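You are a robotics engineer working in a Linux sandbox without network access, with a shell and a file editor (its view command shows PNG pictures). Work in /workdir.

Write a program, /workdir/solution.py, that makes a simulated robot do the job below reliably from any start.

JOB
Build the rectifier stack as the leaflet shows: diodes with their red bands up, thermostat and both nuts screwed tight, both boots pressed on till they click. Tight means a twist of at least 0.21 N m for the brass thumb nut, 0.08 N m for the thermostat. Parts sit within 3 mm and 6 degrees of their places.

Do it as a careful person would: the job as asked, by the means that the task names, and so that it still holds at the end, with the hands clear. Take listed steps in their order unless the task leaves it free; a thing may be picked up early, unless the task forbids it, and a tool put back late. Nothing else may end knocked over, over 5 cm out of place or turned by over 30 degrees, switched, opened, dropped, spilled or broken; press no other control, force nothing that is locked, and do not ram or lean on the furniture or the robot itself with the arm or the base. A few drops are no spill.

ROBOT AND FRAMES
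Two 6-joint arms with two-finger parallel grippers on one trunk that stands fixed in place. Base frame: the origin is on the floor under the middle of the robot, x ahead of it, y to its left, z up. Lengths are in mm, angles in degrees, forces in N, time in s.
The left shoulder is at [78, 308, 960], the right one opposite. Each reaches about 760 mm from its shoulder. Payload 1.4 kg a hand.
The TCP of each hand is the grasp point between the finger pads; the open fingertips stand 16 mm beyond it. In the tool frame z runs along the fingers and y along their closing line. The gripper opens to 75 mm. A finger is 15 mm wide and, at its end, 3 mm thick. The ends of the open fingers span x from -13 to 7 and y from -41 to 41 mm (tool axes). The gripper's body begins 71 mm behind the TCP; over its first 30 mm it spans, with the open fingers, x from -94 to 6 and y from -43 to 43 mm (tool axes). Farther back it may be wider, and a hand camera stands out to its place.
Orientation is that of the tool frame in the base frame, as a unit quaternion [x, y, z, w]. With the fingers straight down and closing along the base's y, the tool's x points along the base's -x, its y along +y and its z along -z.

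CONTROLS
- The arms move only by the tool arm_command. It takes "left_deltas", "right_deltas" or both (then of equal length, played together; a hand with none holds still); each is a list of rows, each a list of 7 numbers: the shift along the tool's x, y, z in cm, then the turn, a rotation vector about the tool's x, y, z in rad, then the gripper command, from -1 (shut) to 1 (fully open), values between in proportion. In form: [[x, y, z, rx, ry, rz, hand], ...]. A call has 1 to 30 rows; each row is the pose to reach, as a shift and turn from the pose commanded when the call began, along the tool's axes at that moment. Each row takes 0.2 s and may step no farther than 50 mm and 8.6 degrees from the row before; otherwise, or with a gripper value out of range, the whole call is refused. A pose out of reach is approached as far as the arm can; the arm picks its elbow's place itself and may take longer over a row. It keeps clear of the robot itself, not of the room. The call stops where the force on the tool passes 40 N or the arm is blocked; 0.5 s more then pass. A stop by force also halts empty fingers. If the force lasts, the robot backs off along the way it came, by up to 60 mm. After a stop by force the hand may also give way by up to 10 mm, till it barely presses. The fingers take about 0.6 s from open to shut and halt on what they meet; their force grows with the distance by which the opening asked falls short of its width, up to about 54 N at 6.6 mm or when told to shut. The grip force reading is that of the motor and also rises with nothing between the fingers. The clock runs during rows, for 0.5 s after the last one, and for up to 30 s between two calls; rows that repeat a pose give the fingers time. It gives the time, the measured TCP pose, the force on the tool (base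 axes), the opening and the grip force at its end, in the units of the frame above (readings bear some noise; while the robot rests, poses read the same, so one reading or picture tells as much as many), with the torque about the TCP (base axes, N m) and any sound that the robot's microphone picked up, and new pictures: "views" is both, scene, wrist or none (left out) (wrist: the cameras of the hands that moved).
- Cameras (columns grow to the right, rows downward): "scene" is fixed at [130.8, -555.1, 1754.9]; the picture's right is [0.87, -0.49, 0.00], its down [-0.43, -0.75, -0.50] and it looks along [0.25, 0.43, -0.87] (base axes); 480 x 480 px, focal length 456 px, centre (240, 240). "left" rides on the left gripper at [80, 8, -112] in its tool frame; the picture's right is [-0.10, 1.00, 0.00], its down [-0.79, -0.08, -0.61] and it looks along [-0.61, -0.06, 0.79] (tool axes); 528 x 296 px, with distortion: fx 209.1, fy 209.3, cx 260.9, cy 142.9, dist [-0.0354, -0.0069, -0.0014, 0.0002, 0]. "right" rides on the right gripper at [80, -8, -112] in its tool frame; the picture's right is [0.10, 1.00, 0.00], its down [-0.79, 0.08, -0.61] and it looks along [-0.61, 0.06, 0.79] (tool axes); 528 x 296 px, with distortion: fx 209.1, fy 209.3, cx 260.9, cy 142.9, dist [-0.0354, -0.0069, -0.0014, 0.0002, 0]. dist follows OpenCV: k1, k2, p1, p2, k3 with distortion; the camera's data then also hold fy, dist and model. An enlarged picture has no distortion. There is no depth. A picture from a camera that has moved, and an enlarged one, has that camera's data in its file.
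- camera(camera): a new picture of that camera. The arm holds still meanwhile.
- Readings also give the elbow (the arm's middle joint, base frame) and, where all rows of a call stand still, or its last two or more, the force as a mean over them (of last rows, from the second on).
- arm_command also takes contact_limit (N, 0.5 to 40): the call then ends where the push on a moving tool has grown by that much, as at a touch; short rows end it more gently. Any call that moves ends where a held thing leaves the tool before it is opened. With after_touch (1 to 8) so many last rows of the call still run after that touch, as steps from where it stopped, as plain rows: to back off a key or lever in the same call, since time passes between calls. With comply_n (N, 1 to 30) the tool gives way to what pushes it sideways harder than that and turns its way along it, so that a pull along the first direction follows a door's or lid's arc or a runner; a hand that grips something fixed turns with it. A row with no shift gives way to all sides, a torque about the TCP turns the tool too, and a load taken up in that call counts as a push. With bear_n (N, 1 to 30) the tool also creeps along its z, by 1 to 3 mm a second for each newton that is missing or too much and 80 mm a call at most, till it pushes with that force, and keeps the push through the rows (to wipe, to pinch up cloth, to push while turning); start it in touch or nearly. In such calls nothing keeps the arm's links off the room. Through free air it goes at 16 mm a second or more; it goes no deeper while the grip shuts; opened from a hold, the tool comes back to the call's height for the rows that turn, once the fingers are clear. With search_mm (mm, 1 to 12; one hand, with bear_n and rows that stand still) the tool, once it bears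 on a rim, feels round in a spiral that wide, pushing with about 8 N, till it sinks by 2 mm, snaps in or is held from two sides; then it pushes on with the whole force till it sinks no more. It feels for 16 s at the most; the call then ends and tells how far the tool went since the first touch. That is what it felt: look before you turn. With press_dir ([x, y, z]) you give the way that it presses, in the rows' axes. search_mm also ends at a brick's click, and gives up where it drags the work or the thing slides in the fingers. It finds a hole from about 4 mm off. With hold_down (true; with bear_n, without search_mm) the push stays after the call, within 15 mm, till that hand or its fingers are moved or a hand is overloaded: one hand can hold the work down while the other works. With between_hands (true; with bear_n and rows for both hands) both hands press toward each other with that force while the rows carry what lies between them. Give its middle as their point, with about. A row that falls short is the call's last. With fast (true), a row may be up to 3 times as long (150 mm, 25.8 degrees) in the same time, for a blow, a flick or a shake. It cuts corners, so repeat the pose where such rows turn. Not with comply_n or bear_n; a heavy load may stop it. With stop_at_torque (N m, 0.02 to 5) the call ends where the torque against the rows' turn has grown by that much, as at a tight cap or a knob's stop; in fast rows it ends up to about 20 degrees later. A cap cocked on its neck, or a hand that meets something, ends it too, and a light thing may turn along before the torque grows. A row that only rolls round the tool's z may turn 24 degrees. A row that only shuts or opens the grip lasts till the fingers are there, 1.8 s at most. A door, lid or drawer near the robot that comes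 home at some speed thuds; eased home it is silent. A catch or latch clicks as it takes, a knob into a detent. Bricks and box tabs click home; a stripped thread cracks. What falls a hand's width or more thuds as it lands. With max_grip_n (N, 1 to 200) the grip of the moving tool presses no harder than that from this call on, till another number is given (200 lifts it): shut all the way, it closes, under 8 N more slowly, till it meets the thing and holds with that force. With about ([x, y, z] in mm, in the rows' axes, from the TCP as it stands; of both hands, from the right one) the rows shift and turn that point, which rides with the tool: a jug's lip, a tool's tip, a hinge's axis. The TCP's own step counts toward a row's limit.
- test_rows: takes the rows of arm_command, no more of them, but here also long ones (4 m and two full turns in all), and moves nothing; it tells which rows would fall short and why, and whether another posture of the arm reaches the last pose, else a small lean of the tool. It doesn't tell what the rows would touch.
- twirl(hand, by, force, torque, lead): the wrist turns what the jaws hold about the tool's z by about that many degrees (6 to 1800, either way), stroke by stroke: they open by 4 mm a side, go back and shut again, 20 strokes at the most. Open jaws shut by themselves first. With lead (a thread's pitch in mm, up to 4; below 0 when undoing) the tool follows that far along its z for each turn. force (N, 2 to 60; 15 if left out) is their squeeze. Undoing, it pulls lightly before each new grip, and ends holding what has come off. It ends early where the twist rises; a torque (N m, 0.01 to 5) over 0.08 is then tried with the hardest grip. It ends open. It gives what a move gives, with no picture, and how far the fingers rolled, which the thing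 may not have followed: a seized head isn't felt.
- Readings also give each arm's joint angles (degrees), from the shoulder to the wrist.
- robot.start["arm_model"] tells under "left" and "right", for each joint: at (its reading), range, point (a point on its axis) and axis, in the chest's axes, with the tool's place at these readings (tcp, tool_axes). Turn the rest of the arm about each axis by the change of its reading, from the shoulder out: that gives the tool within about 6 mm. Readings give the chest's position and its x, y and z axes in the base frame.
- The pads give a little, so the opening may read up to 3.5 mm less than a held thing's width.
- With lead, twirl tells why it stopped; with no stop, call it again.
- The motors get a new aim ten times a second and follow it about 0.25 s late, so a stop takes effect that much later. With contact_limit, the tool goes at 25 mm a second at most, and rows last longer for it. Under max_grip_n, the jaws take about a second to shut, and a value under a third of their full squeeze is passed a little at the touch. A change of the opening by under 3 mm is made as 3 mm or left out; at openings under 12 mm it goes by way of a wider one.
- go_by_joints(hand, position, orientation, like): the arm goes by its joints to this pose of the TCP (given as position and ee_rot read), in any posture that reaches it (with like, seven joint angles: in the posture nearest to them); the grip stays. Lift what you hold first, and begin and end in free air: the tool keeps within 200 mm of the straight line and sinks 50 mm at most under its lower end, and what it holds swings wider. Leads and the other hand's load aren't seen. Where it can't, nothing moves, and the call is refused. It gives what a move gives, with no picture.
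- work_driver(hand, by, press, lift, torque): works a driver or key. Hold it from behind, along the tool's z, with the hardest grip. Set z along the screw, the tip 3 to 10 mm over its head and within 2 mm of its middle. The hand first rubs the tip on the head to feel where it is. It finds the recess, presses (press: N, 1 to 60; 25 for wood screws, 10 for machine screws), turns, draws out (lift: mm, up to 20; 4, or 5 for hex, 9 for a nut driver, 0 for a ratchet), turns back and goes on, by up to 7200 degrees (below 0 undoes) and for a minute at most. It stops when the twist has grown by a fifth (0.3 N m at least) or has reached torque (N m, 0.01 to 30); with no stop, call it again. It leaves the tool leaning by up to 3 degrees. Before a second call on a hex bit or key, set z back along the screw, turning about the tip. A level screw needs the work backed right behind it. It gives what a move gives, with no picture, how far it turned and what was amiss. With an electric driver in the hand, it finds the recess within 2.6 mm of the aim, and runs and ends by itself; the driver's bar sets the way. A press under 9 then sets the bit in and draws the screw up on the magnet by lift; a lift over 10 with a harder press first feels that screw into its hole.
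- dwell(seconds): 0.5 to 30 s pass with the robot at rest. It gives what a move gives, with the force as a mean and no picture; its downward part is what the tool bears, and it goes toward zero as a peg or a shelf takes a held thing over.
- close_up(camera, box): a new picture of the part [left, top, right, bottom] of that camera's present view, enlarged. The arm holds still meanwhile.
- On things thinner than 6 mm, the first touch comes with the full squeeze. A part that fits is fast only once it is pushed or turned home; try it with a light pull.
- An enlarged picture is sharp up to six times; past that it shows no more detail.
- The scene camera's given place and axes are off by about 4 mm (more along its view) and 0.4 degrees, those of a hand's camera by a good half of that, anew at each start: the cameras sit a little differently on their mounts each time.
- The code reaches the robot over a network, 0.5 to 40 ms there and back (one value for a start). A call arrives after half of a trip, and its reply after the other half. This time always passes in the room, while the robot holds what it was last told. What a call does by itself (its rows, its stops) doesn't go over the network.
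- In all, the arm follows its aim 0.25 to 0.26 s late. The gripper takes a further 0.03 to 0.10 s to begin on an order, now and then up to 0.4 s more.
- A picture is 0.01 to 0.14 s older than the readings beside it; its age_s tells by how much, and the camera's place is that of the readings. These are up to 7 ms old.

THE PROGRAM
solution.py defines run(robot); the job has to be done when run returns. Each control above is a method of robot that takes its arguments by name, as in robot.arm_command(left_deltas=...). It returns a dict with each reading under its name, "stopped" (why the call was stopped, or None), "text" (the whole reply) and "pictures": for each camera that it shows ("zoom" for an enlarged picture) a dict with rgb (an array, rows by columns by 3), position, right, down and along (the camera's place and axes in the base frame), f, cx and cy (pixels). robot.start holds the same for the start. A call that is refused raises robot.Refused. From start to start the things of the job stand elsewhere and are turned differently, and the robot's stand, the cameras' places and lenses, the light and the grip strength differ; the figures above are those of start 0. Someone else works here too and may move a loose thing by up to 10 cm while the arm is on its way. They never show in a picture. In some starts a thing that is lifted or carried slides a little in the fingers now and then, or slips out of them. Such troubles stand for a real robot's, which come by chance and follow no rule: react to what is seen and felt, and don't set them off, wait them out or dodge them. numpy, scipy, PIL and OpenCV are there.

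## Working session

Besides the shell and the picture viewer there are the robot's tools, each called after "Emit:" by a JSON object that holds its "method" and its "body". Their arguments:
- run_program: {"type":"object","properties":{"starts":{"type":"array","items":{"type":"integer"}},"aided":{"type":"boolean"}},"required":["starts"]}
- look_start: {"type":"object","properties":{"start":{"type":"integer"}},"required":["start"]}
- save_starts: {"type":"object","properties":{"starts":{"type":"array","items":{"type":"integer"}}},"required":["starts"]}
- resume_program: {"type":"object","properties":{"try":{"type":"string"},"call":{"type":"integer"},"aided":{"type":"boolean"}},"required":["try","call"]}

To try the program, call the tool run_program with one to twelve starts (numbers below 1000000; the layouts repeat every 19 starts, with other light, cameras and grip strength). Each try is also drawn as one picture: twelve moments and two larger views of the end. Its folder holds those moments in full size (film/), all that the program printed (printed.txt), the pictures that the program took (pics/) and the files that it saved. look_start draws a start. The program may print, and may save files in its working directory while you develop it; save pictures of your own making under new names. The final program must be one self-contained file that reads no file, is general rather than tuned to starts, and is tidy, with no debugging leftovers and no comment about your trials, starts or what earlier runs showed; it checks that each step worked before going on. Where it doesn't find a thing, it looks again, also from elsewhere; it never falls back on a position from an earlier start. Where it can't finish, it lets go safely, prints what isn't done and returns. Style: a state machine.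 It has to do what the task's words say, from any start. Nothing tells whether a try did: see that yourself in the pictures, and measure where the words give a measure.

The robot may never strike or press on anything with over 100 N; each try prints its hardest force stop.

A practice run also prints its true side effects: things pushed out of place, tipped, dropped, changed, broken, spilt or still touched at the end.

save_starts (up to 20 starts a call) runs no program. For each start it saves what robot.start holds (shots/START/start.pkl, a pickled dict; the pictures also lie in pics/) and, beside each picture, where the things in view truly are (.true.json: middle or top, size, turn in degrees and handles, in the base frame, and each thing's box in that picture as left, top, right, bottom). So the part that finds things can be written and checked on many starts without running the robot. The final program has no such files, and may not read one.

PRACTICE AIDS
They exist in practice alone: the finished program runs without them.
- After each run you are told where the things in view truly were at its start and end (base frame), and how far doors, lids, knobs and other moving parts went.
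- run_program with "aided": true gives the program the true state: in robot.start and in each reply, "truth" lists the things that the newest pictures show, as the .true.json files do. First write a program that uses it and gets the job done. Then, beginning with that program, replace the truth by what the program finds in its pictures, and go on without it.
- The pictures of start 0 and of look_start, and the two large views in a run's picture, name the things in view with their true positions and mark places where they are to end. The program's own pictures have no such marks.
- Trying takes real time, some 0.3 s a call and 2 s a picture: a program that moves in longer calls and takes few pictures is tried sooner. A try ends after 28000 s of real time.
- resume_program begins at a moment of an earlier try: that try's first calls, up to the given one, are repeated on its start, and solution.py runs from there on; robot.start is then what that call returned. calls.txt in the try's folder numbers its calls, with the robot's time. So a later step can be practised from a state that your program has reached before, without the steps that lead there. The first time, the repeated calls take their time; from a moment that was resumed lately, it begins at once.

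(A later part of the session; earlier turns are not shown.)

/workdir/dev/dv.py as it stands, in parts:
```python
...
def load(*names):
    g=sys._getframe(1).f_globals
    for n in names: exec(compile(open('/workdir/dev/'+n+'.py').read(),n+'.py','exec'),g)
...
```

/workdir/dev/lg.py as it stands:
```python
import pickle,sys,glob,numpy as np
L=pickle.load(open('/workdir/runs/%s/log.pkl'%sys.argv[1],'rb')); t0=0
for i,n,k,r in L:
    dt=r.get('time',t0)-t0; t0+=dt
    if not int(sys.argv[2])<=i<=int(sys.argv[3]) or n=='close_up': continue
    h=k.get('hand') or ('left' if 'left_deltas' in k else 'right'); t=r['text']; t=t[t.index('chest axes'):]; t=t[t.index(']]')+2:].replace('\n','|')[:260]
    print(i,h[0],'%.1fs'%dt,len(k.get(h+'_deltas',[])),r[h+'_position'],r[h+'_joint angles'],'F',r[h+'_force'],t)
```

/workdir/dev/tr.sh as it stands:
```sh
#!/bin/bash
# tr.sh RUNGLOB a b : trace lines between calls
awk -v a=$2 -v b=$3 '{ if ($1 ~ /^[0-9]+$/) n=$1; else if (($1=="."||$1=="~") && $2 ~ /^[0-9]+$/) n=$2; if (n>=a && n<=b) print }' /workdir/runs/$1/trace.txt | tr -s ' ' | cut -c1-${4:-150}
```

```bash
cd /workdir/dev; ./tr.sh '036*102' 225 306 190
```

```text
 . 225 r lower z 850.1 lag [-1.5 -0.93 1.3] [0.00 0.30 -0.10] F [0 1 1] tq -0.04 gap 13.0 
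 . 226 r lower z 840.8 lag [-1.5 -1.0 0.35] [0.20 0.20 -0.10] F [2 2 0] tq 0.05 gap 13.0 
 . 227 r lower z 833.6 lag [-1.5 -1.0 1.5] [0.00 0.30 -0.10] F [-1 0 2] tq 0.01 gap 13.0 
 . 228 r lower z 824.5 lag [-1.5 -1.4 0.66] [0.00 0.30 -0.10] F [-1 0 2] tq -0.03 gap 13.0 
 . 229 r lower z 816.0 lag [-1.9 -1.0 0.46] [-0.00 0.50 -0.00] F [0 0 1] tq 0.00 gap 13.0 
 . 230 r lower z 809.1 lag [-1.8 -1.3 1.9] [-0.00 0.40 -0.00] F [1 1 5] tq -0.02 gap 13.0 
 . 231 r grip z 808.4 lag [-1.1 -1.2 1.2] [0.10 0.20 -0.10] F [0 0 1] tq 0.04 gap 22.9 
 . 232 r rise z 870.1 lag [-1.2 -0.89 -0.76] [0.20 0.20 0.00] F [-1 0 -1] tq 0.01 gap 22.9 
232 VERIFY sleeve
 ~ 234 look_at_base 0.80/0.81 n158 d [-0.04 -0.83 -0.27] r [-0.35 -0.19 0.17]
 ~ 234 verify 0.79/0.80 n102 d [-0.63 -0.14 0.28] r [0.26 0.05 0.00]
 CHECK 0.79 0.46 [-0.27 -0.59 0.28] 0.28 0.26
234 CHOOSE_PART 
234 PLAN lower bar
 move relay left lean 34 w 50 cost 12.5 from [603 387 743] r 550 to [280 -235 730]
 cpu 13.7
234 INSPECT lower bar
 . anchor 236 was [0.67 0.65 2.0] now [0.10 0.20 0.60] 
 ~ 238 look_at 0.85/0.87 n207 d [4.3 0.39 -2.4] r [-0.30 0.06 0.07]
238 GRASP lower bar
 . 239 l grasp z 756.9 lag [-0.43 -0.35 1.0] [0.10 0.10 -0.30] F [-1 -1 0] tq 0.02 gap 63.8 
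 . 240 l grasp z 752.7 lag [0.20 -0.19 1.9] [0.20 -0.10 -0.20] F [-2 0 2] tq -0.03 gap 63.8 
 . 241 l grip z 752.5 lag [0.30 0.61 1.7] [0.20 -0.00 -0.10] F [1 -1 2] tq -0.02 gap 49.5 
 . 242 l rise z 775.4 lag [-2.9 -3.4 -5.2] [-0.90 0.80 -0.20] F [12 0 -6] tq 0.04 gap 49.5 
242 CARRY lower bar
 ~ 243 look_in_hand 0.85/0.85 n161 d [-0.28 -0.02 0.57] r [-0.15 0.18 0.17]
243 SET_DOWN lower bar
 ~ 246 look_in_hand 0.78/0.78 n162 d [-0.07 0.03 0.16] r [-0.01 -0.08 -0.03]
 . 247 l set_down z 750.3 lag [-4.3 9.9 -7.4] [2.7 1.2 0.20] F [-3 7 -2] tq -0.01 gap 49.5 
 . 248 l set_down z 746.9 lag [-4.3 9.1 -5.7] [2.5 1.0 0.20] F [0 1 -3] tq -0.01 gap 49.5 
 . 249 l grip z 751.1 lag [-1.0 2.8 -1.8] [0.80 0.40 0.20] F [-1 1 0] tq 0.00 gap 63.6 
 . 250 l rise z 789.1 lag [0.53 0.27 -1.9] [0.10 0.10 0.20] F [-1 0 -1] tq 0.02 gap 63.6 
 ~ 251 look_at 0.87/0.87 n192 d [0.89 1.2 0.42] r [-0.02 0.30 0.04]
251 PLAN lower bar
 move build right lean 4 w 50 cost 4.3 from [281 -234 731] r 230 to [406 21 775]
251 INSPECT lower bar
 . anchor 254 was [-1.1 -0.74 -0.17] now [-0.10 0.20 0.00] 
 ~ 256 look_at 0.91/0.91 n194 d [-0.22 1.3 -0.82] r [0.12 -0.20 0.22]
256 GRASP lower bar
 . 257 r grasp z 752.2 lag [0.16 0.53 0.52] [0.20 -0.10 -0.00] F [-1 0 1] tq -0.01 gap 64.5 
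 . 258 r grasp z 746.2 lag [-0.05 0.83 1.0] [0.20 -0.00 -0.10] F [0 0 1] tq -0.02 gap 64.5 
 . 259 r grip z 745.8 lag [0.05 0.53 0.63] [0.20 -0.00 -0.10] F [0 1 0] tq -0.03 gap 49.5 
 . 260 r rise z 773.6 lag [-1.7 -1.7 -1.5] [-0.20 0.30 -0.10] F [0 2 -8] tq -0.03 gap 49.5 
260 CARRY lower bar
 ~ 261 look_in_hand 0.95/0.95 n113 d [-0.16 -0.02 0.18] r [-0.25 -0.15 -0.11]
263 ALIGN lower bar
 ~ 265 look_at_base 0.87/0.88 n90 d [-0.31 -0.25 0.77] r [0.04 0.03 0.54]
 ~ 265 look_in_hand 0.93/0.93 n114 d [-0.29 0.06 0.27] r [0.05 -0.08 -0.02]
265 INSERT lower bar
 . 266 r hover z 858.9 lag [-0.98 1.9 -3.3] [0.20 0.50 -0.20] F [2 4 -3] tq 0.05 gap 49.5 
 . 267 r insert z 851.6 lag [-1.9 0.67 -3.2] [0.20 0.70 -0.10] F [5 6 -5] tq 0.01 gap 49.5 
 ~ 268 look_in_hand 0.95/0.95 n114 d [0.15 -0.03 -0.02] r [-0.05 -0.03 0.02]
 . 269 r hover z 836.6 lag [-1.9 0.90 -1.2] [0.30 0.60 -0.20] F [-1 -2 -4] tq 0.01 gap 49.5 
269 ALIGN lower bar
 ~ 271 look_at_base 0.90/0.91 n89 d [0.05 -0.30 0.73] r [0.25 -0.23 -0.22]
 ~ 271 look_in_hand 0.93/0.93 n114 d [0.06 0.02 -0.02] r [-0.00 -0.04 0.01]
271 INSERT lower bar
 . 272 r hover z 828.1 lag [3.6 7.2 -5.4] [2.2 -1.6 -1.3] F [-11 -12 -6] tq 0.10 gap 49.5 
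 . 273 r wiggle z 824.3 lag [13.3 17.5 -4.3] [4.0 -3.1 -0.60] F [-3 0 -6] tq -0.32 gap 49.5 
 . 274 r wiggle z 824.4 lag [13.9 12.9 -1.3] [-3.5 6.2 -1.0] F [-6 -7 -5] tq -0.02 gap 49.5 SHORTan: row 3 (row 3: joint 4 at its end (1 is at the shoulder); short by 4.0 mm and 0.0 degrees)
 TROUBLE the pose is out of reach
274 RECOVER lower bar
 . 275 r recover z 832.9 lag [0.54 1.1 -20.6] [0.60 -0.40 -0.00] F [7 8 -5] tq -0.25 gap 49.5 SHORTan: row 4 (row 4: joint 4 at its end (1 is at the shoulder); short by 6.0 mm and 0.0 degree
275 CARRY lower bar
 ~ 276 look_in_hand 0.89/0.89 n135 d [-0.30 0.03 0.08] r [0.18 2.7 0.17]
 . anchor 277 was [0.00 0.00 0.00] now [0.90 2.4 -4.3] 
278 ALIGN lower bar
 ~ 280 look_at_base 0.04/0.04 n94 d [-0.17 -0.13 0.16] r [-0.01 0.00 -0.06]
 ~ 280 look_at_base 0.81/0.82 n90 d [12.5 11.6 1.5] r [0.17 0.05 -1.3]
 ~ 280 look_in_hand 0.94/0.94 n139 d [-0.03 0.06 0.05] r [0.07 -0.04 -0.03]
 . 281 r hover z 865.4 lag [-0.78 2.1 -3.7] [0.20 0.40 0.30] F [-3 -4 -5] tq 0.00 gap 49.5 
281 ALIGN lower bar
 ~ 283 look_at_base 0.88/0.89 n92 d [0.05 0.04 1.1] r [0.10 0.03 -0.22]
 ~ 283 look_in_hand 0.93/0.93 n140 d [-0.10 -0.05 0.02] r [0.01 0.02 0.01]
283 INSERT lower bar
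 . 284 r hover z 858.3 lag [-1.5 0.96 -5.1] [0.10 0.50 0.40] F [6 6 -4] tq 0.02 gap 49.5 
 . 285 r insert z 853.9 lag [-0.86 0.93 -2.2] [0.30 0.40 0.50] F [-2 -2 -5] tq 0.05 gap 49.5 
 ~ 286 look_in_hand 0.93/0.93 n140 d [-0.06 0.01 0.01] r [0.03 0.02 -0.01]
 . 287 r hover z 835.5 lag [-1.8 -0.15 -3.6] [0.10 0.40 0.50] F [-4 -3 -4] tq 0.06 gap 49.5 
287 ALIGN lower bar
 ~ 289 look_at_base 0.87/0.88 n95 d [-0.26 -0.13 1.0] r [0.30 -0.19 -0.01]
 ~ 289 look_in_hand 0.90/0.90 n140 d [0.16 -0.03 -0.04] r [-0.10 -0.03 0.03]
289 INSERT lower bar
 . 290 r hover z 829.3 lag [10.5 12.8 -2.1] [3.5 -3.4 -0.50] F [-4 -4 -4] tq -0.06 gap 49.5 
 TROUBLE the lower bar is caught
290 RECOVER lower bar
 . 291 r recover z 853.3 lag [3.3 5.8 -4.4] [1.7 -1.5 0.10] F [4 4 -5] tq 0.02 gap 49.5 
291 CARRY lower bar
 ~ 292 look_in_hand 0.93/0.93 n138 d [-0.09 0.02 -0.03] r [0.11 0.81 -0.03]
293 ALIGN lower bar
 ~ 295 look_at_base 0.66/0.84 n88 d [8.9 8.3 1.1] r [0.66 -0.35 -0.98]
 ~ 295 look_in_hand 0.93/0.93 n138 d [-0.07 0.02 -0.01] r [0.04 -0.00 -0.01]
 . 296 r hover z 867.9 lag [-1.5 1.1 -2.7] [0.90 -0.60 0.50] F [-6 -7 -7] tq 0.02 gap 49.5 
296 ALIGN lower bar
 ~ 298 look_at_base 0.86/0.86 n97 d [0.86 0.60 0.49] r [0.08 -0.03 -0.21]
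 ~ 298 look_in_hand 0.94/0.94 n138 d [-0.07 -0.01 0.04] r [0.01 0.02 -0.01]
298 INSERT lower bar
 . 299 r hover z 861.7 lag [-1.2 2.2 -1.2] [1.2 -0.70 0.30] F [4 4 -4] tq -0.03 gap 49.5 
 . 300 r insert z 850.6 lag [-1.9 0.29 -3.8] [0.90 -0.60 0.10] F [4 6 -5] tq 0.03 gap 49.5 
 ~ 301 look_in_hand 0.93/0.93 n140 d [-0.03 0.02 0.03] r [0.01 -0.01 0.00]
 . 302 r hover z 836.2 lag [-1.0 1.9 -1.1] [1.2 -0.80 0.20] F [3 4 -4] tq 0.03 gap 49.5 
302 ALIGN lower bar
 ~ 304 look_at_base 0.86/0.87 n96 d [0.28 0.23 1.1] r [0.19 -0.15 -0.26]
 ~ 304 look_in_hand 0.90/0.90 n140 d [0.22 -0.07 -0.03] r [-0.13 -0.04 0.03]
304 INSERT lower bar
 . 305 r hover z 827.6 lag [16.2 18.2 1.5] [4.8 -4.8 0.10] F [6 8 3] tq -0.25 gap 49.5 
 TROUBLE the lower bar is caught
305 RECOVER lower bar
 . 306 r recover z 853.4 lag [1.0 2.8 -2.7] [1.3 -1.0 0.10] F [-6 -5 -6] tq -0.04 gap 49.5 
306 SET_DOWN lower bar
```

```bash
cd /workdir/dev; ./tr.sh '036*98' 236 300 190
```

```text
 . 236 r lower z 817.2 lag [-1.1 -0.11 1.1] [-0.00 0.00 0.20] F [0 0 1] tq 0.00 gap 13.1 
 . 237 r lower z 809.2 lag [-0.63 -0.67 1.5] [-0.10 0.00 0.00] F [0 1 4] tq 0.02 gap 13.1 
 . 238 r grip z 808.6 lag [-0.43 -0.47 0.94] [-0.20 0.10 0.00] F [-1 -2 0] tq -0.02 gap 23.0 
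 . 239 r rise z 870.8 lag [-0.02 0.43 -0.83] [-0.20 0.10 0.20] F [1 0 0] tq 0.00 gap 23.0 
239 VERIFY sleeve
 ~ 241 look_at_base 0.80/0.81 n203 d [-0.20 0.18 0.32] r [0.05 0.08 0.01]
 ~ 241 verify 0.74/0.74 n97 d [0.19 -0.28 -0.24] r [0.08 -0.33 -0.00]
 CHECK 0.74 0.56 [0.12 0.32 -0.24] -0.24 0.34
241 CHOOSE_PART 
241 PLAN lower bar
 move build left lean 19 w 50 cost 3.0 from [551 356 742] r 494 to [404 -21 775]
241 INSPECT lower bar
 . anchor 243 was [-0.14 0.02 0.19] now [-0.10 -0.30 0.00] 
 ~ 245 look_at 0.86/0.86 n241 d [-0.29 0.58 0.97] r [-0.01 0.48 0.20]
245 GRASP lower bar
 . 246 l grasp z 762.7 lag [-0.78 -0.65 0.48] [-0.10 0.10 -0.20] F [-5 0 1] tq 0.01 gap 63.7 
 . 247 l grasp z 757.6 lag [-0.41 -0.74 0.82] [-0.00 -0.00 -0.20] F [-6 0 0] tq -0.03 gap 63.7 
 . 248 l grip z 757.5 lag [0.39 -0.84 0.72] [-0.00 -0.20 -0.10] F [-4 1 0] tq 0.01 gap 49.5 
 . 249 l rise z 781.9 lag [-2.1 -1.2 -5.0] [-0.40 0.40 -0.20] F [0 -1 -6] tq 0.00 gap 49.5 
249 CARRY lower bar
 ~ 250 look_in_hand 0.85/0.85 n236 d [-1.3 0.07 0.19] r [-0.05 0.05 -0.10]
252 ALIGN lower bar
 ~ 254 look_at_base 0.82/0.83 n88 d [0.20 -2.7 0.98] r [-0.06 -0.08 -0.30]
 ~ 254 look_in_hand 0.89/0.89 n236 d [-0.05 -0.08 0.10] r [0.04 -0.08 0.01]
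254 INSERT lower bar
 . 255 l hover z 858.6 lag [0.36 2.5 -3.5] [0.60 -0.20 -0.00] F [4 -3 -5] tq 0.01 gap 49.5 
 . 256 l insert z 852.2 lag [0.17 2.3 -2.1] [0.50 -0.20 -0.00] F [0 0 -3] tq -0.01 gap 49.5 
 ~ 257 look_in_hand 0.89/0.89 n236 d [-0.03 -0.04 -0.02] r [-0.03 0.03 0.02]
 . 258 l hover z 834.5 lag [0.54 2.1 -2.8] [0.50 -0.20 -0.20] F [6 -4 -5] tq 0.03 gap 49.5 
258 ALIGN lower bar
 ~ 260 look_at_base 0.81/0.82 n134 d [0.09 -0.12 1.0] r [-0.12 -0.13 0.09]
 ~ 260 look_in_hand 0.86/0.86 n236 d [0.07 0.03 0.03] r [0.07 0.01 -0.03]
260 INSERT lower bar
 . 261 l hover z 828.0 lag [8.6 -4.6 -5.4] [-0.90 -2.5 0.80] F [-15 10 -9] tq 0.06 gap 49.5 
 TROUBLE the lower bar is caught
261 RECOVER lower bar
 . 262 l recover z 845.8 lag [14.5 -11.1 -11.4] [-2.9 -3.8 0.40] F [-9 7 -8] tq -0.08 gap 49.5 SHORTan: row 7 (row 7: joint 4 at its end (1 is at the shoulder); short by 6.0 mm and 0.0 degre
262 CARRY lower bar
 ~ 263 look_in_hand 0.87/0.87 n237 d [-0.05 -0.03 0.07] r [0.02 0.11 0.04]
 . anchor 264 was [0.00 0.00 0.00] now [1.8 0.00 -3.0] 
265 ALIGN lower bar
 ~ 267 look_at_base 0.04/0.04 n87 d [0.72 -0.49 -0.39] r [-0.01 -0.03 0.10]
 ~ 267 look_at_base 0.50/0.51 n66 d [20.5 -10.1 0.03] r [-0.01 -0.01 1.1]
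 TROUBLE the lower heat sink is not where it was
267 RECOVER lower bar
 . 268 l recover z 892.6 lag [1.2 0.71 -3.0] [0.40 -0.20 0.00] F [3 -2 -4] tq -0.06 gap 49.5 
268 CARRY lower bar
 ~ 269 look_in_hand 0.88/0.88 n236 d [0.02 0.03 -0.13] r [-0.02 -0.03 -0.01]
270 ALIGN lower bar
 ~ 272 look_at_base 0.03/0.03 n87 d [-1.6 1.1 0.02] r [0.06 0.07 -0.09]
 ~ 272 look_at_base 0.06/0.09 n112 d [67.3 18.3 0.12] r [0.02 -0.04 2.4]
 TROUBLE the lower heat sink is not where it was
272 RECOVER lower bar
 . 273 l recover z 891.7 lag [0.65 0.71 -4.2] [0.20 -0.10 0.00] F [-1 1 -5] tq 0.00 gap 49.5 
273 SET_DOWN lower bar
 ~ 275 look_in_hand 0.86/0.86 n236 d [-0.03 0.06 -0.25] r [-0.12 0.03 0.06]
 . 276 l set_down z 754.0 lag [-2.3 2.7 -3.1] [1.1 0.50 0.00] F [-6 1 -4] tq 0.02 gap 49.5 
 . 277 l set_down z 748.4 lag [-2.0 3.5 -2.0] [1.0 0.40 0.30] F [7 -1 -1] tq -0.01 gap 49.5 
 . 278 l grip z 748.5 lag [-1.3 2.1 -1.8] [0.80 -0.00 0.20] F [6 -3 0] tq -0.03 gap 63.5 
 . 279 l rise z 788.2 lag [0.83 1.2 0.02] [0.50 -0.40 0.10] F [-4 1 0] tq -0.01 gap 63.5 
 ~ 280 look_at 0.89/0.90 n238 d [1.1 -0.35 0.94] r [-0.03 0.04 0.21]
280 PLAN lower bar
 move build left lean 25 w 50 cost 4.9 from [581 90 731] r 561 to [404 -24 775]
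280 INSPECT lower bar
 ~ 282 look_at 0.87/0.88 n247 d [-1.3 2.0 -0.37] r [0.03 0.10 0.13]
282 GRASP lower bar
 . 283 l grasp z 753.7 lag [0.53 -0.18 1.9] [0.20 -0.30 -0.10] F [0 -1 0] tq 0.00 gap 63.5 
 . 284 l grasp z 747.8 lag [0.45 0.55 3.0] [0.20 -0.10 -0.10] F [7 -2 3] tq 0.04 gap 63.4 
 . 285 l grip z 747.4 lag [0.55 -0.85 2.7] [0.00 -0.30 -0.20] F [5 -2 3] tq -0.06 gap 49.3 
 . 286 l rise z 773.5 lag [-1.7 0.94 -1.3] [0.40 0.10 0.00] F [2 0 -2] tq -0.01 gap 40.9 
 TROUBLE the lower bar did not come up
286 RECOVER lower bar
 . 287 l grip z 773.5 lag [-0.55 0.74 -1.3] [0.30 0.00 0.00] F [0 0 -1] tq -0.03 gap 64.4 
 . 288 l rise z 820.0 lag [0.33 0.85 0.32] [0.20 -0.30 0.00] F [8 -3 0] tq 0.03 gap 64.4 
288 SEARCH lower bar
 at [573 94 731] 0.75
293 PLAN lower bar
 move build left lean 19 w 50 cost 4.7 from [573 94 731] r 553 to [404 -24 775]
293 INSPECT lower bar
 ~ 295 look_at 0.06/0.06 n240 d [0.79 0.81 0.53] r [-0.02 0.32 -0.55]
295 SEARCH lower bar
 at [601 61 731] 0.82
300 PLAN lower bar
 move build left lean 35 w 50 cost 6.0 from [601 61 731] r 591 to [404 -24 775]
300 INSPECT lower bar
```

```bash
cd /workdir/dev; for r in "036_start102 265 276" "036_start102 287 291" "036_start102 302 306" "036_start98 256 263"; do python3 lg.py $r | cut -c1-150; echo; done; cat kin.py
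```

```text
266 r 1.5s 2 [393.8, 51.8, 864.4] [49.9, 49.8, 0.0, 59.0, 66.9, 84.9, -80.9] F [2.5, 3.7, -2.7] 
267 r 1.9s 7 [392.8, 50.6, 857.1] [49.9, 49.7, 0.0, 60.9, 65.2, 84.9, -81.0] F [4.6, 5.7, -4.7] 
269 r 2.1s 6 [392.8, 51.0, 842.1] [49.9, 50.3, 0.0, 63.4, 62.1, 84.9, -81.0] F [-1.4, -2.0, -4.2] 
272 r 2.5s 7 [402.4, 59.9, 832.1] [49.3, 68.5, 0.0, 30.9, 83.8, 83.6, -80.4] F [-11.3, -12.3, -6.4] 
273 r 6.6s 30 [407.0, 61.1, 828.7] [48.9, 66.6, 0.0, 35.5, 79.7, 83.4, -81.5] F [-2.8, -0.5, -6.0] 
274 r 1.4s 30 [407.6, 61.7, 828.6] [48.8, 69.6, 0.0, 29.5, 83.5, 83.2, -81.3] F [-6.3, -6.9, -4.8] 
275 r 1.3s 8 [406.8, 60.8, 837.3] [48.8, 67.0, 0.0, 32.7, 82.2, 83.2, -81.2] F [6.8, 8.2, -4.7] 

287 r 2.1s 6 [406.3, 59.6, 841.3] [48.5, 54.7, 0.0, 55.2, 65.5, 82.4, -81.0] F [-3.6, -2.6, -4.5] 
290 r 2.6s 7 [413.2, 65.2, 833.9] [47.9, 69.5, 0.0, 28.3, 82.9, 81.0, -80.8] F [-4.0, -3.6, -4.3] 
291 r 2.4s 9 [414.4, 68.2, 858.5] [48.0, 66.3, 0.0, 28.9, 83.2, 80.9, -80.7] F [3.7, 4.2, -4.6] 

302 r 2.1s 6 [417.4, 69.6, 842.3] [48.1, 59.0, 0.0, 46.8, 68.8, 81.8, -79.7] F [3.1, 3.5, -4.4] 
305 r 2.6s 7 [417.7, 65.6, 832.4] [47.2, 70.0, 0.0, 27.5, 82.6, 80.1, -80.6] F [5.6, 7.7, 2.7] 
306 r 2.6s 10 [416.3, 65.4, 858.5] [47.3, 66.0, 0.0, 29.4, 83.0, 80.1, -80.5] F [-5.9, -4.9, -5.5] 

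256 l 2.0s 7 [417.1, -17.2, 857.2] [39.7, 47.5, 0.0, 64.5, 63.6, 69.9, -83.1] F [-0.4, -0.3, -2.7] 
258 l 2.1s 6 [417.3, -17.7, 839.5] [39.7, 48.4, 0.0, 66.9, 60.3, 69.9, -83.0] F [5.6, -3.6, -5.3] 
261 l 2.7s 7 [429.6, -27.1, 831.9] [39.4, 67.3, 0.0, 33.3, 83.3, 69.3, -82.5] F [-15.0, 10.1, -8.6] 
262 l 1.9s 8 [444.2, -37.6, 850.4] [39.3, 66.9, 0.0, 29.5, 82.6, 69.5, -82.1] F [-9.0, 7.1, -7.7] 

import copy
from collections import Counter
from enum import Enum, auto

import cv2
import numpy as np
from scipy.spatial.transform import Rotation

# ---------------------------------------------------------------- geometry

AHEAD, UP = np.array([1.0, 0.0, 0.0]), np.array([0.0, 0.0, 1.0])
TABLE_Z = 730.0


def unit(v):
    v = np.asarray(v, float)
    return v / np.linalg.norm(v)


def rot(vec):
    """The matrices of rotation vectors."""
    vec = np.asarray(vec, float)
    turns = np.linalg.norm(vec, axis=-1)[..., None, None] / np.pi
    K = vec[..., [[0, 2, 1], [2, 0, 0], [1, 0, 0]]] * [[0, -1, 1], [1, 0, -1], [-1, 1, 0]]
    return np.eye(3) + np.sinc(turns) * K + np.sinc(turns / 2) ** 2 / 2 * K @ K


def rotvec(R):
    return Rotation.from_matrix(R).as_rotvec()


def rot_z(a):
    c, s = np.cos(a), np.sin(a)
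    return np.array([[c, -s, 0], [s, c, 0], [0, 0, 1.0]])


def rot_y(a):
    c, s = np.cos(a), np.sin(a)
    return np.array([[c, 0, s], [0, 1.0, 0], [-s, 0, c]])


def rot_x(a):
    c, s = np.cos(a), np.sin(a)
    return np.array([[1.0, 0, 0], [0, c, -s], [0, s, c]])


def pose(R=None, p=(0, 0, 0)):
    R = np.eye(3) if R is None else R
    T = np.zeros(R.shape[:-2] + (4, 4))
    T[..., :3, :3], T[..., :3, 3], T[..., 3, 3] = R, p, 1
    return T


def inv(T):
    return pose(T[:3, :3].T, -T[:3, :3].T @ T[:3, 3])


def apply(T, pts):
    return np.asarray(pts, float) @ T[:3, :3].T + T[:3, 3]


def apply_all(poses, pts):
    return np.asarray(pts, float) @ np.swapaxes(poses[..., :3, :3], -1, -2) + poses[..., None, :3, 3]


def shifted(T, d):
    T = T.copy()
    T[..., :3, 3] += d
    return T


DOWN = np.diag([-1.0, 1.0, -1.0])


def tool_rot(heading, lean=0.0, roll=0.0):
    """Fingers down, the camera looking along `heading`; `lean` tips the fingers that way."""
    return rot_z(heading) @ rot_y(-lean) @ rot_x(roll) @ DOWN


# -------------------------------------------------------------- kinematics

SIDE = {'left': 1.0, 'right': -1.0}
SHOULDER_Z = 960.0
UPPER_ARM = 264.0
FOREARM = float(np.hypot(245.0, 60.0))
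FOREARM_BEND = float(np.arctan2(60.0, 245.0))
JOINT_LOW = np.radians([-148, -88, 2, -88, 2, -118])
JOINT_HIGH = np.radians([173, 118, 175, 88, 178, 118])
WRIST_IN_TOOL = np.array([-44.0, 0.0, -166.3])


def arm_base(hand):
    return np.array([60.0, 300.0 * SIDE[hand], SHOULDER_Z])


def arm_chain(hand, q):
    """Joint points, joint axes and the tool's pose for six joint angles."""
    s = SIDE[hand]
    offsets = ((0, 0, 0), (20, 0, 0), (0, 0, 264), (245, 0, 60), (0, 0, -74), (0, 0, -35.3))
    own_axes = np.array([(0, 0, -s), (0, 1, 0), (0, 1, 0), (0, 1, 0), (s, 0, 0), (0, 0, s)])
    turns = rot((q - np.radians([0, 0, 90, 90, 90, 0]))[..., None] * own_axes)
    R, p = np.eye(3), arm_base(hand)
    points, axes = [], []
    for k in range(6):
        p = p + R @ offsets[k]
        points.append(p)
        axes.append(R @ own_axes[k])
        R = R @ turns[..., k, :, :]
    return points, axes, pose(R @ DOWN, p + R @ [-44.0, 0, -131.0])


def solve_arm(hand, T):
    """Joint angles (elbow up) for tool poses, and how many mm of reach are left over."""
    s = SIDE[hand]
    wrist = T[..., :3, :3] @ WRIST_IN_TOOL + T[..., :3, 3] - arm_base(hand)
    azimuth = np.arctan2(wrist[..., 1], wrist[..., 0])
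    c, n = np.cos(azimuth)[..., None], np.sin(azimuth)[..., None]
    R = T[..., :3, :3] @ DOWN
    ahead, across = c * R[..., 0, :] + n * R[..., 1, :], c * R[..., 1, :] - n * R[..., 0, :]
    pitch = np.arctan2(ahead[..., 2], R[..., 2, 2])
    roll = -np.arcsin(np.clip(across[..., 2], -1, 1))
    spin = np.arctan2(across[..., 0], across[..., 1])
    r = np.hypot(wrist[..., 0], wrist[..., 1]) - 20 + 74 * np.sin(pitch)
    z = wrist[..., 2] + 74 * np.cos(pitch)
    d = np.hypot(r, z)
    elbow = np.arccos(np.clip((d * d - UPPER_ARM ** 2 - FOREARM ** 2) / (2 * UPPER_ARM * FOREARM), -1, 1))
    q2 = np.arctan2(r, z) - np.arctan2(FOREARM * np.sin(elbow), UPPER_ARM + FOREARM * np.cos(elbow))
    q3 = elbow + FOREARM_BEND
    q = np.stack([-s * azimuth, q2, q3, pitch - q2 - q3 + np.pi, np.pi / 2 + s * roll, s * spin], -1)
    return q, UPPER_ARM + FOREARM - d


def blend(A, B, t):
    """The pose at share t of the straight way from A to B."""
    return pose(A[:3, :3] @ rot(t * rotvec(A[:3, :3].T @ B[:3, :3])), A[:3, 3] + t * (B[:3, 3] - A[:3, 3]))


def apart(A, B):
    """Distance (mm) and angle (degrees) between two poses."""
    cos = (np.trace(A[:3, :3].T @ B[:3, :3]) - 1) / 2
    return np.linalg.norm(A[:3, 3] - B[:3, 3]), np.degrees(np.arccos(np.clip(cos, -1, 1)))
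```

```bash
cd /workdir/dev; cat hand.py
```

```text
# ---------------------------------------------------------------- the hand

FULL_GAP = 75.0
PLATFORM = Shape().block(-400, 160, -445, 445, 795, 865)


def camera_mount(hand):
    """The pose that the hand's camera is built to have in the tool frame."""
    s = SIDE[hand]
    along = unit([-0.609, -0.0596 * s, 0.7908])
    right = unit(np.cross([-0.787, -0.0772 * s, -0.612], along))
    return pose(np.c_[right, np.cross(along, right), along], (79.6, 7.85 * s, -111.7 + 0.5 * s))


def hand_hulls(gap):
    """Convex pieces of the gripper (tool frame) for an opening."""
    profile = ((16.0, -5.5, 2.5), (-13.0, -34.0, 8.0), (-36.0, -56.0, 18.0), (-58.0, -78.0, 27.0))
    hulls = []
    for s in (-1, 1):
        cuts = [[(x, s * (gap / 2 + y), z) for x in (7.0, back) for y in (0, thick)] for z, back, thick in profile]
        hulls += [a + b for a, b in zip(cuts, cuts[1:])]
        hulls.append([(x, s * (gap / 2 + y), z) for x in (7, -94) for y in (-50, 27) for z in (-57, -72)])
    hulls.append([(x, y, z) for x in (7, -94) for y in (-48, 48) for z in (-68, -102)])
    return [np.array(h, float) for h in hulls]


def hand_balls(hand, gap):
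    """Balls (x, y, z, radius; tool frame) that fill the fingers, the gripper, its camera and the wrist."""
    balls = []
    for s in (-1, 1):
        for z, r in ((14.5, 1.5), (11, 1.8), (7, 2.1), (2, 2.5), (-4, 3.1), (-11, 3.8), (-20, 5.4), (-32, 8), (-48, 11.5)):
            front, back = 6.5 - r, z - 21.5 + 1.4 * r
            for x in np.linspace(back, front, int(np.ceil((front - back) / (3.5 * r))) + 1):
                balls.append((x, s * (gap / 2 + r), z, r))
        balls += [(x, s * (gap / 2 + 17), -64, 10) for x in (-3, -25, -47, -69, -85)]
    balls += [(x, y, -86, 20) for x in (-14, -44, -74) for y in (-26, 0, 26)]
    balls += [(-44, 0, -125, 34), (-44, 0, -172, 48)]
    balls += [(x, 8 * SIDE[hand], -116, r) for x, r in ((10, 7), (32, 7), (54, 7), (83, 20))]
    return np.array(balls, float)


def body_room(read, opening):
    """How much nearer to its own platform the robot would let the hand come, at poses as the motors read them."""
    half = opening / 2
    balls = np.array([(x, y, z, 17) for x in (-73, -4) for y in (-half - 28, half + 28) for z in (-46, -64)]
                     + [(85, 0, -126, 24), (-44, 0, -188, 32), (0, -half - 5, 16, 16), (0, half + 5, 16, 16)])
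    return (PLATFORM.distance(apply_all(read, balls[:, :3])) - balls[:, 3]).min(-1)


def hand_mask(view, tool, gap, grow):
    """The pixels that the gripper hides; `tool` is its pose in the view's frame."""
    mask = np.zeros((view.height, view.width), np.uint8)
    for hull in hand_hulls(gap):
        px = view.project(apply(tool, hull))[0]
        cv2.fillConvexPoly(mask, cv2.convexHull(np.clip(px, -4000, 4000).round().astype(np.int32)), 1)
    k = 2 * int(np.ceil(grow * view.f / 140)) + 1
    return cv2.dilate(mask, cv2.getStructuringElement(cv2.MORPH_ELLIPSE, (k, k))) > 0


# ------------------------------------------------------------- calibration


class ArmModel:
    """Where the camera and the fingers truly are for a pose that the motors read.

    The unknowns are six joint offsets, the sag of four joints under their load,
    the pose of the arm's foot and the pose of the camera on its mount.
    """

    USUAL = np.r_[np.zeros(6), 0.04, 0.05, 0.35, 0.8, 0, 0, 0, 0, -0.9, 0, np.zeros(6)]
    DOUBT = np.r_[0.8, 0.8, 0.8, 2.2, 2, 2.2, 0.05, 0.2, 0.4, 0.3, 5, 4, 4, 0.5, 0.7, 0.5, 2.5, 2.5, 3, 0.25, 0.25, 0.25]
    MASSES = np.array([0.0, 1.4, 1.0, 0.47, 0.4, 0.9])

    def __init__(self, hand):
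        self.hand = hand
        self.x = self.USUAL.copy()
        self.mount = camera_mount(hand)
        self.fingers = inv(self.mount)

    def loads(self, q):
        """Gravity's torque on each joint (N m)."""
        p, axes, T = map(np.array, arm_chain(self.hand, q))
        middles = np.array([p[1], (p[1] + p[2]) / 2, (p[2] + p[3]) / 2, p[4], p[5], apply(T, [-44, 0, -90])])
        mass = np.cumsum(self.MASSES[::-1])[::-1, None]
        lever = np.cumsum((self.MASSES[:, None] * middles)[::-1], 0)[::-1] - mass * p
        return 0.00981 * (axes[:, 1] * lever[:, 0] - axes[:, 0] * lever[:, 1])

    def bend(self, q):
        return np.radians(self.x[:6] + np.r_[0, self.x[6:10], 0] * self.loads(q))

    def foot(self):
        return twist(np.eye(4), np.r_[self.x[10:13], np.radians(self.x[13:16])], arm_base(self.hand))

    def lens(self):
        return self.mount @ pose(rot(np.radians(self.x[19:22])), self.x[16:19])

    def camera(self, read):
        """The true pose of the camera for a tool pose as read."""
        q = solve_arm(self.hand, read)[0]
        return self.foot() @ arm_chain(self.hand, q + self.bend(q))[2] @ self.lens()

    def tool(self, read):
        return self.camera(read) @ self.fingers

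    def flange(self, tool):
        """The poses to solve the arm for, to have the fingers truly at `tool`."""
        return inv(self.foot()) @ tool @ inv(self.lens() @ self.fingers)

    def command(self, tool):
        """The pose to command, to have the fingers truly at `tool`."""
        q = solve_arm(self.hand, self.flange(tool))[0]
        return arm_chain(self.hand, q - self.bend(q - self.bend(q)))[2]

    def nodded(self, tool, degrees):
        """A tool pose with the wrist bent down farther."""
        q = solve_arm(self.hand, self.command(tool))[0]
        return self.tool(arm_chain(self.hand, q + np.radians([0, 0, 0, degrees, 0, 0]))[2])

    def slack(self, tool, opening=FULL_GAP):
        """Room left to the limits of the arm and to the robot's body at true tool poses (mm or degrees)."""
        q, spare = solve_arm(self.hand, self.flange(tool))
        q = q - np.radians(self.x[:6])
        q_room = np.degrees(np.minimum(q - JOINT_LOW, JOINT_HIGH - q))
        elbow = np.degrees(q[..., 2] - FOREARM_BEND) + min(self.x[2], 0) - 6
        body = body_room(arm_chain(self.hand, q)[2], opening) - 3
        return np.min([elbow, q_room.min(-1), np.where(spare > 0, np.inf, spare - 6), body], 0)

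    def sensitivity(self, read, point):
        """How a point that rides with the camera shifts and turns with each unknown."""
        q = solve_arm(self.hand, read)[0]
        p, axes, T = map(np.array, arm_chain(self.hand, q + self.bend(q)))
        camera = T @ self.lens()

        def turns(axis, origin):
            return np.radians(np.c_[np.cross(axis, point - origin), axis])

        joints = turns(axes, p)
        return np.vstack([joints, (joints * self.loads(q)[:, None])[1:5],
                          np.eye(3, 6), turns(np.eye(3), arm_base(self.hand)),
                          np.c_[camera[:3, :3].T, np.zeros((3, 3))], turns(camera[:3, :3].T, camera[:3, 3])]).T


class Calibration:
    """Estimates both arms' models, and the base's pose, from pictures of the base."""

    NOISE = np.diag(np.r_[[0.6] * 3, np.radians([0.13] * 3)] ** 2)

    def __init__(self, models, base):
        self.models, self.base, self.sightings = models, base, []
        self.n = len(ArmModel.USUAL)
        self.prior = np.diag(1 / np.r_[ArmModel.DOUBT, ArmModel.DOUBT, 60, 60, 0.3] ** 2)
        self.cov = np.linalg.inv(self.prior)

    def top(self):
        return apply(self.base, [0, 0, PLATE_Z])

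    def slope(self, hand, read):
        """How the base's pose as seen, less its pose as assumed, changes with each unknown."""
        J = np.zeros((6, 2 * self.n + 3))
        first = self.n * list(SIDE).index(hand)
        J[:, first:first + self.n] = self.models[hand].sensitivity(read, self.top())
        J[[0, 1, 5], [-3, -2, -1]] = -1
        return J

    def doubt(self, hand, read):
        """Standard deviations (mm, degrees) of where a picture from that pose will show the base."""
        J = self.slope(hand, read)
        return np.sqrt(np.diag(J @ self.cov @ J.T + self.NOISE)) * np.repeat([1, 180 / np.pi], 3)

    def gain(self, hand, read, noise):
        J = self.slope(hand, read)
        return np.linalg.slogdet(np.eye(6) + np.linalg.solve(noise + self.NOISE, J @ self.cov @ J.T))[1]

    def add(self, hand, view, fit):
        self.sightings.append((hand, view.read, inv(view.T) @ fit.T, 4 * fit.cov + self.NOISE))
        for _ in range(3):
            self.improve()

    def improve(self):
        H = self.prior.copy()
        g = self.prior @ np.concatenate([m.USUAL - m.x for m in self.models.values()] + [np.zeros(3)])
        for hand, read, seen, cov in self.sightings:
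            T = self.models[hand].camera(read) @ seen
            error = np.r_[apply(T, [0, 0, PLATE_Z]) - self.top(), rotvec(T[:3, :3] @ self.base[:3, :3].T)]
            W = np.linalg.inv(cov)
            W = W / max(1.0, error @ W @ error / 25) ** (0.5 if len(self.sightings) < 6 else 1.0)
            J = self.slope(hand, read)
            H += J.T @ W @ J
            g -= J.T @ W @ error
        self.cov = np.linalg.inv(H)
        step = self.cov @ g
        for k, model in enumerate(self.models.values()):
            model.x = model.x + step[k * self.n:(k + 1) * self.n]
        self.base = twist(self.base, np.array([step[-3], step[-2], 0, 0, 0, step[-1]]), self.top())


def finger_shape(gap):
    """The outline of both fingertips as the hand's camera sees it (tool frame)."""
    outer = ((6.5, 2.4, 15.6), (6.5, 2.95, 13.5), (6.5, 4.68, 4), (6.5, 6.42, -6), (6.5, 8.1, -14))
    back = ((5, -0.19, 16), (-5.5, -0.15, 16), (-13, -0.12, 8.5), (-25, 0.35, -4))
    end = ((6.5, 0.2, 15.15), (6.5, 1.0, 15.9), (6.5, 1.9, 16))
    shape = Shape()
    for s in (-1, 1):
        for chain in (outer, back, end):
            pts = [(x, s * (gap / 2 + y), z) for x, y, z in chain]
            shape.lines += list(zip(pts, pts[1:]))
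    return shape
```

```bash
cd /workdir/dev; cat > /tmp/j4.py <<'E'
import pickle,glob,numpy as np
for f in sorted(glob.glob('/workdir/runs/03[3-6]*/log.pkl')):
    L=pickle.load(open(f,'rb')); out=[]
    for h in ('left','right'):
        q=np.array([r[h+'_joint angles'] for n,name,k,r in L if h+'_joint angles' in r])
        if len(q)==0: continue
        i=np.argsort(-q[:,4])[:60]; u=np.unique(q[i][:,[4,3,5,6]].round(0),axis=0)[::-1][:3]
        out.append(h[0]+str(u.astype(int).tolist()))
    print(f.split('/')[-2],*out)
E
python3 /tmp/j4.py; python3 - <<'E'
import pickle,glob
s=pickle.load(open(glob.glob('/workdir/shots/*/start.pkl')[0],'rb'))
print([j['range'] for j in s['arm_model']['right']['joints']] if 'joints' in s['arm_model']['right'] else s['arm_model']['right'].keys())
E
```

```text
033_start77 l[[81, 92, 91, 1], [80, 96, 90, 0], [80, 95, 91, 1]] r[[80, 96, 91, 0], [80, 96, 90, 0], [80, 95, 90, 0]]
033_start79 l[[85, 35, 90, 3], [84, 35, 90, 3], [81, 92, 91, 0]] r[[86, 47, 90, 5], [85, 51, 90, 5], [83, 48, 90, 5]]
033_start83 l[[88, 46, 89, -1], [86, 46, 90, 0], [85, 91, 90, 2]] r[[80, 95, 91, 1], [80, 95, 90, 0], [80, 95, 89, 0]]
033_start84 l[[80, 95, 90, 0], [80, 95, 89, 0], [80, 93, 91, 0]] r[[81, 92, 92, 0]]
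034_start77 l[[27, 117, 90, 1], [27, 116, 103, 5], [26, 118, 103, 5]] r[[78, 92, 90, 1]]
035_start77 l[[26, 118, 90, 2], [26, 118, 89, 1], [25, 119, 90, 2]] r[[78, 92, 90, 1]]
036_start102 l[[88, 48, 89, -1], [87, 48, 89, -1], [85, 91, 90, 2]] r[[84, 31, 84, -80], [84, 30, 83, -81], [83, 29, 81, -81]]
036_start103 l[[80, 95, 91, 0], [80, 95, 90, 0], [80, 95, 89, -1]] r[[81, 92, 91, -1], [81, 91, 91, -1]]
036_start96 l[[80, 95, 91, 0], [80, 95, 90, 0], [80, 95, 89, 0]] r[[81, 35, 80, -86], [80, 95, 91, 0], [80, 95, 90, 0]]
036_start98 l[[85, 35, 90, 2], [83, 33, 69, -82], [83, 30, 70, -82]] r[[86, 47, 90, 4], [84, 91, 90, -32], [84, 47, 90, 4]]
dict_keys(['at', 'range', 'point', 'axis', 'slides', 'tcp', 'tool_axes'])
```

```bash
cd /workdir/dev; ./tr.sh '036*98' 300 520 190 | grep -v "^ \. \|look_in_hand\|look_at_base" | cut -c1-330; grep found ../runs/036_start98/trace.txt | cut -c1-600 | sed -n '1p;3p;4p'; ls ../runs/036_start98/
```

```text
300 PLAN lower bar
 move build left lean 35 w 50 cost 6.0 from [601 61 731] r 591 to [404 -24 775]
300 INSPECT lower bar
 ~ 302 look_at 0.84/0.85 n238 d [1.5 -3.2 0.78] r [0.41 -0.36 -0.12]
302 GRASP lower bar
306 CARRY lower bar
308 ALIGN lower bar
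 TROUBLE the lower heat sink is not where it was
310 RECOVER lower bar
311 SET_DOWN lower bar
 ~ 318 look_at 0.84/0.85 n222 d [-0.60 -0.13 1.6] r [0.02 -0.08 0.14]
318 PLAN lower bar
 move build left lean 25 w 50 cost 4.9 from [579 90 732] r 560 to [404 -24 775]
318 INSPECT lower bar
 ~ 320 look_at 0.88/0.88 n248 d [-0.76 -1.2 -1.1] r [0.17 0.15 -0.17]
320 GRASP lower bar
324 CARRY lower bar
326 ALIGN lower bar
 TROUBLE the lower heat sink is not where it was
328 RECOVER lower bar
329 SET_DOWN lower bar
 TROUBLE a part slipped out of the fingers
330 RECOVER lower bar
333 SEARCH lower bar
338 SURVEY 
 found lowerh[424,-39]0.00 sleeve[479,41]0.83 sleeve[369,-119]0.81 thermo[380,-9]0.69 washer[587,-401]0.00 upperb[628,-250]0.84 upperh[723,387]0.76 locato[714,40]0.71 collar[368,-241]0.86 nu
 cpu 19.8
381 SITE_BASE 
 base [424 -39 730] -124.3 None
381 CHOOSE_PART 
381 PLAN lower bar
 move build right lean 14 w 50 cost 4.5 from [427 53 775] r 509 to [424 -39 775]
381 INSPECT lower bar
 ~ 385 look_at 0.90/0.91 n232 d [1.8 0.11 0.45] r [0.15 0.17 0.40]
385 GRASP lower bar
389 CARRY lower bar
391 ALIGN lower bar
394 ALIGN lower bar
396 INSERT lower bar
400 ALIGN lower bar
402 INSERT lower bar
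406 LOWER lower bar
412 VERIFY lower bar
 ~ 414 verify 0.90/0.90 n206 d [-0.19 -0.36 0.03] r [-0.12 -0.08 -0.03]
 CHECK 0.90 0.77 [0.41 0.04 0.03] 0.13 0.14
414 CHOOSE_PART 
414 PLAN locator
 move relay left lean 49 w 11 cost 17.8 from [714 40 744] r 703 to [530 465 730]
414 INSPECT locator
 ~ 419 look_at 0.68/0.86 n280 d [16.2 -2.3 -0.76] r [0.51 -0.28 0.09]
419 PLAN locator
 move drag left lean 54 w 11 cost 33.0 from [730 38 744] r 719 to [711 43 744]
419 INSPECT locator
420 GRASP locator
424 PLAN locator
 move drag left lean 54 w 11 cost 37.0 from [730 38 744] r 719 to [711 43 744]
424 INSPECT locator
 ~ 426 look_at 0.85/0.87 n298 d [-4.4 0.75 0.04] r [-0.03 -0.10 -0.19]
426 GRASP locator
429 DRAG locator
432 SEARCH locator
 at [705 42 734] 0.47
437 PLAN locator
 move relay left lean 47 w 11 cost 18.8 from [705 42 734] r 694 to [530 465 730]
437 INSPECT locator
 ~ 439 look_at 0.20/0.21 n293 d [-0.54 1.8 1.3] r [-1.3 -0.00 -1.5]
439 SEARCH locator
444 SURVEY 
 found lowerh[429,-42]0.00 sleeve[483,39]0.83 sleeve[375,-122]0.81 thermo[385,-12]0.69 washer[587,-401]0.00 lowerb[429,-42]0.75 upperb[628,-251]0.84 locato[703,46]0.76 upperh[723,387]0.76 di
 cpu 17.3
487 SITE_BASE 
 base [429 -42 730] -123.8 None
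487 CHOOSE_PART 
487 PLAN locator
 move relay left lean 50 w 11 cost 15.9 from [703 46 738] r 690 to [505 465 730]
487 INSPECT locator
 ~ 490 look_at 0.89/0.91 n290 d [4.9 -0.92 0.23] r [0.18 -0.03 -0.12]
490 GRASP locator
494 CARRY locator
495 SET_DOWN locator
 ~ 502 look_at 0.91/0.91 n300 d [1.4 -1.6 1.5] r [0.20 -0.11 0.65]
502 PLAN locator
 move build left lean 15 w 54 cost 2.3 from [506 463 731] r 475 to [429 -42 779]
502 INSPECT locator
 ~ 504 look_at 0.93/0.93 n235 d [-1.1 0.43 -0.74] r [-0.25 -0.03 0.09]
504 GRASP locator
508 CARRY locator
511 ALIGN locator
513 INSERT locator
517 ALIGN locator
519 INSERT locator
 TROUBLE the locator is caught
520 RECOVER locator
   found lowerh[539,89]0.00 locato[717,42]0.84 upperb[628,-251]0.79 upperh[721,386]0.75 lowerb[551,356]0.71 collar[485,-67]0.87 nut[369,13]0.87 nut[447,-266]0.86 diode[389,594]0.83 sleeve[639,109]0.83 collar[438,-183]0.83 sleeve[336,-357]0.81 diode[376,418]0.79 redboo[389,252]0.74 bluebo[443,494]0.73 thermo[399,-390]0.69 washer[613,-397]0.69 diode[350,177]0.66 washer[561,-405]0.64 washer[587,-401]0.00 MISSING []
   found lowerh[429,-42]0.00 sleeve[483,39]0.83 sleeve[375,-122]0.81 thermo[385,-12]0.69 washer[587,-401]0.00 lowerb[429,-42]0.75 upperb[628,-251]0.84 locato[703,46]0.76 upperh[723,387]0.76 diode[349,176]0.86 nut[448,-266]0.83 nut[289,81]0.83 collar[368,-240]0.82 diode[377,418]0.80 redboo[388,252]0.79 diode[389,594]0.79 bluebo[444,495]0.74 washer[613,-398]0.68 washer[562,-406]0.66 MISSING [collar]
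   found lowerh[438,-49]0.00 sleeve[490,32]0.83 sleeve[386,-131]0.81 thermo[393,-21]0.69 washer[587,-401]0.00 lowerb[438,-49]0.75 upperb[438,-49]0.84 locato[438,-49]0.76 diode[438,-49]0.86 collar[490,32]0.82 diode[467,-5]0.80 diode[410,-94]0.79 upperh[438,-49]0.67 nut[288,81]0.88 nut[448,-267]0.85 redboo[387,252]0.77 bluebo[444,494]0.76 washer[613,-398]0.67 washer[562,-406]0.63 MISSING [collar]
calls.txt
film
film.png
log.pkl
o0067_measure_fingers.jpg
o0095_measure_fingers.jpg
o0099_look_at.jpg
o0104_look_in_hand.jpg
o0106_look_in_hand.jpg
o0111_look_at.jpg
o0115_look_at.jpg
o0120_look_in_hand.jpg
o0122_look_in_hand.jpg
o0127_look_at.jpg
o0129_look_at_base.jpg
o0139_look_at_base.jpg
o0143_look_at.jpg
o0148_look_in_hand.jpg
o0152_look_at_base.jpg
o0152_look_in_hand.jpg
o0159_look_at_base.jpg
o0159_verify.jpg
o0164_look_at_base.jpg
o0193_look_at_base.jpg
o0193_verify.jpg
o0195_look_at.jpg
o0200_look_in_hand.jpg
o0203_look_at_base.jpg
o0203_look_in_hand.jpg
o0216_look_at_base.jpg
o0216_verify.jpg
o0220_look_at.jpg
o0225_look_in_hand.jpg
o0228_look_at_base.jpg
o0228_look_in_hand.jpg
o0241_look_at_base.jpg
o0241_verify.jpg
o0245_look_at.jpg
o0250_look_in_hand.jpg
o0254_look_at_base.jpg
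o0254_look_in_hand.jpg
o0257_look_in_hand.jpg
o0260_look_at_base.jpg
o0260_look_in_hand.jpg
o0263_look_in_hand.jpg
o0267_look_at_base.jpg
o0269_look_in_hand.jpg
o0272_look_at_base.jpg
o0275_look_in_hand.jpg
o0280_look_at.jpg
o0282_look_at.jpg
o0295_look_at.jpg
o0302_look_at.jpg
o0307_look_in_hand.jpg
o0310_look_at_base.jpg
o0313_look_in_hand.jpg
o0318_look_at.jpg
o0320_look_at.jpg
o0325_look_in_hand.jpg
o0328_look_at_base.jpg
o0381_look_at_base.jpg
o0385_look_at.jpg
o0390_look_in_hand.jpg
o0393_look_at_base.jpg
o0393_look_in_hand.jpg
o0396_look_at_base.jpg
o0396_look_in_hand.jpg
o0399_look_in_hand.jpg
o0402_look_at_base.jpg
o0402_look_in_hand.jpg
o0406_look_in_hand.jpg
o0414_look_at_base.jpg
o0414_verify.jpg
o0419_look_at.jpg
o0426_look_at.jpg
o0439_look_at.jpg
o0487_look_at_base.jpg
o0490_look_at.jpg
o0495_look_in_hand.jpg
o0497_look_in_hand.jpg
o0502_look_at.jpg
o0504_look_at.jpg
o0509_look_in_hand.jpg
o0513_look_at_base.jpg
o0513_look_in_hand.jpg
o0516_look_in_hand.jpg
o0519_look_at_base.jpg
o0519_look_in_hand.jpg
o0522_look_in_hand.jpg
o0525_look_at_base.jpg
o0525_look_in_hand.jpg
o0528_look_at_base.jpg
o0528_look_in_hand.jpg
o0531_look_in_hand.jpg
o0534_look_at_base.jpg
o0534_look_in_hand.jpg
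o0537_look_in_hand.jpg
o0540_look_at_base.jpg
o0540_look_in_hand.jpg
o0543_look_in_hand.jpg
o0546_look_at_base.jpg
o0546_look_in_hand.jpg
o0550_look_in_hand.jpg
o0555_look_at.jpg
o0557_look_at.jpg
o0562_look_in_hand.jpg
o0565_look_at_base.jpg
o0565_look_in_hand.jpg
o0568_look_in_hand.jpg
o0571_look_at_base.jpg
o0571_look_in_hand.jpg
o0575_look_in_hand.jpg
o0580_look_at.jpg
o0582_look_at.jpg
o0587_look_in_hand.jpg
o0590_look_at_base.jpg
o0590_look_in_hand.jpg
o0593_look_in_hand.jpg
o0596_look_at_base.jpg
o0596_look_in_hand.jpg
o0600_look_in_hand.jpg
o0605_look_at.jpg
o0611_look_at.jpg
o0616_look_in_hand.jpg
o0619_look_at_base.jpg
o0619_look_in_hand.jpg
o0622_look_in_hand.jpg
o0625_look_at_base.jpg
o0625_look_in_hand.jpg
o0629_look_in_hand.jpg
o0636_look_at_base.jpg
o0636_verify.jpg
o0640_look_at.jpg
o0645_look_in_hand.jpg
o0648_look_at_base.jpg
o0648_look_in_hand.jpg
o0654_look_at_base.jpg
o0654_verify.jpg
o0656_look_at.jpg
o0661_look_in_hand.jpg
o0665_look_at_base.jpg
o0665_look_in_hand.jpg
o0672_look_at_base.jpg
o0672_verify.jpg
o0675_look_at.jpg
o0680_look_in_hand.jpg
o0684_look_at_base.jpg
o0684_look_in_hand.jpg
o0691_look_at_base.jpg
o0691_verify.jpg
o0696_look_at.jpg
o0701_look_in_hand.jpg
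o0704_look_at_base.jpg
o0704_look_in_hand.jpg
o0707_look_in_hand.jpg
o0710_look_at_base.jpg
o0710_look_in_hand.jpg
o0714_look_in_hand.jpg
o0719_look_at_base.jpg
o0719_verify.jpg
o0723_look_at.jpg
o0736_look_at.jpg
o0741_look_in_hand.jpg
o0744_look_in_hand.jpg
o0749_look_at.jpg
o0755_look_at.jpg
o0760_look_in_hand.jpg
o0763_look_at_base.jpg
o0763_look_in_hand.jpg
o0766_look_in_hand.jpg
o0769_look_at_base.jpg
o0769_look_in_hand.jpg
o0773_look_in_hand.jpg
o0778_look_at_base.jpg
o0778_verify.jpg
o0780_look_at.jpg
o0785_look_in_hand.jpg
o0788_look_at_base.jpg
o0788_look_in_hand.jpg
o0797_look_at_base.jpg
o0797_verify.jpg
o0840_look_at_base.jpg
o0884_look_at_base.jpg
o0928_look_at_base.jpg
pics
printed.txt
snaps.pkl
solution.py
trace.txt
```

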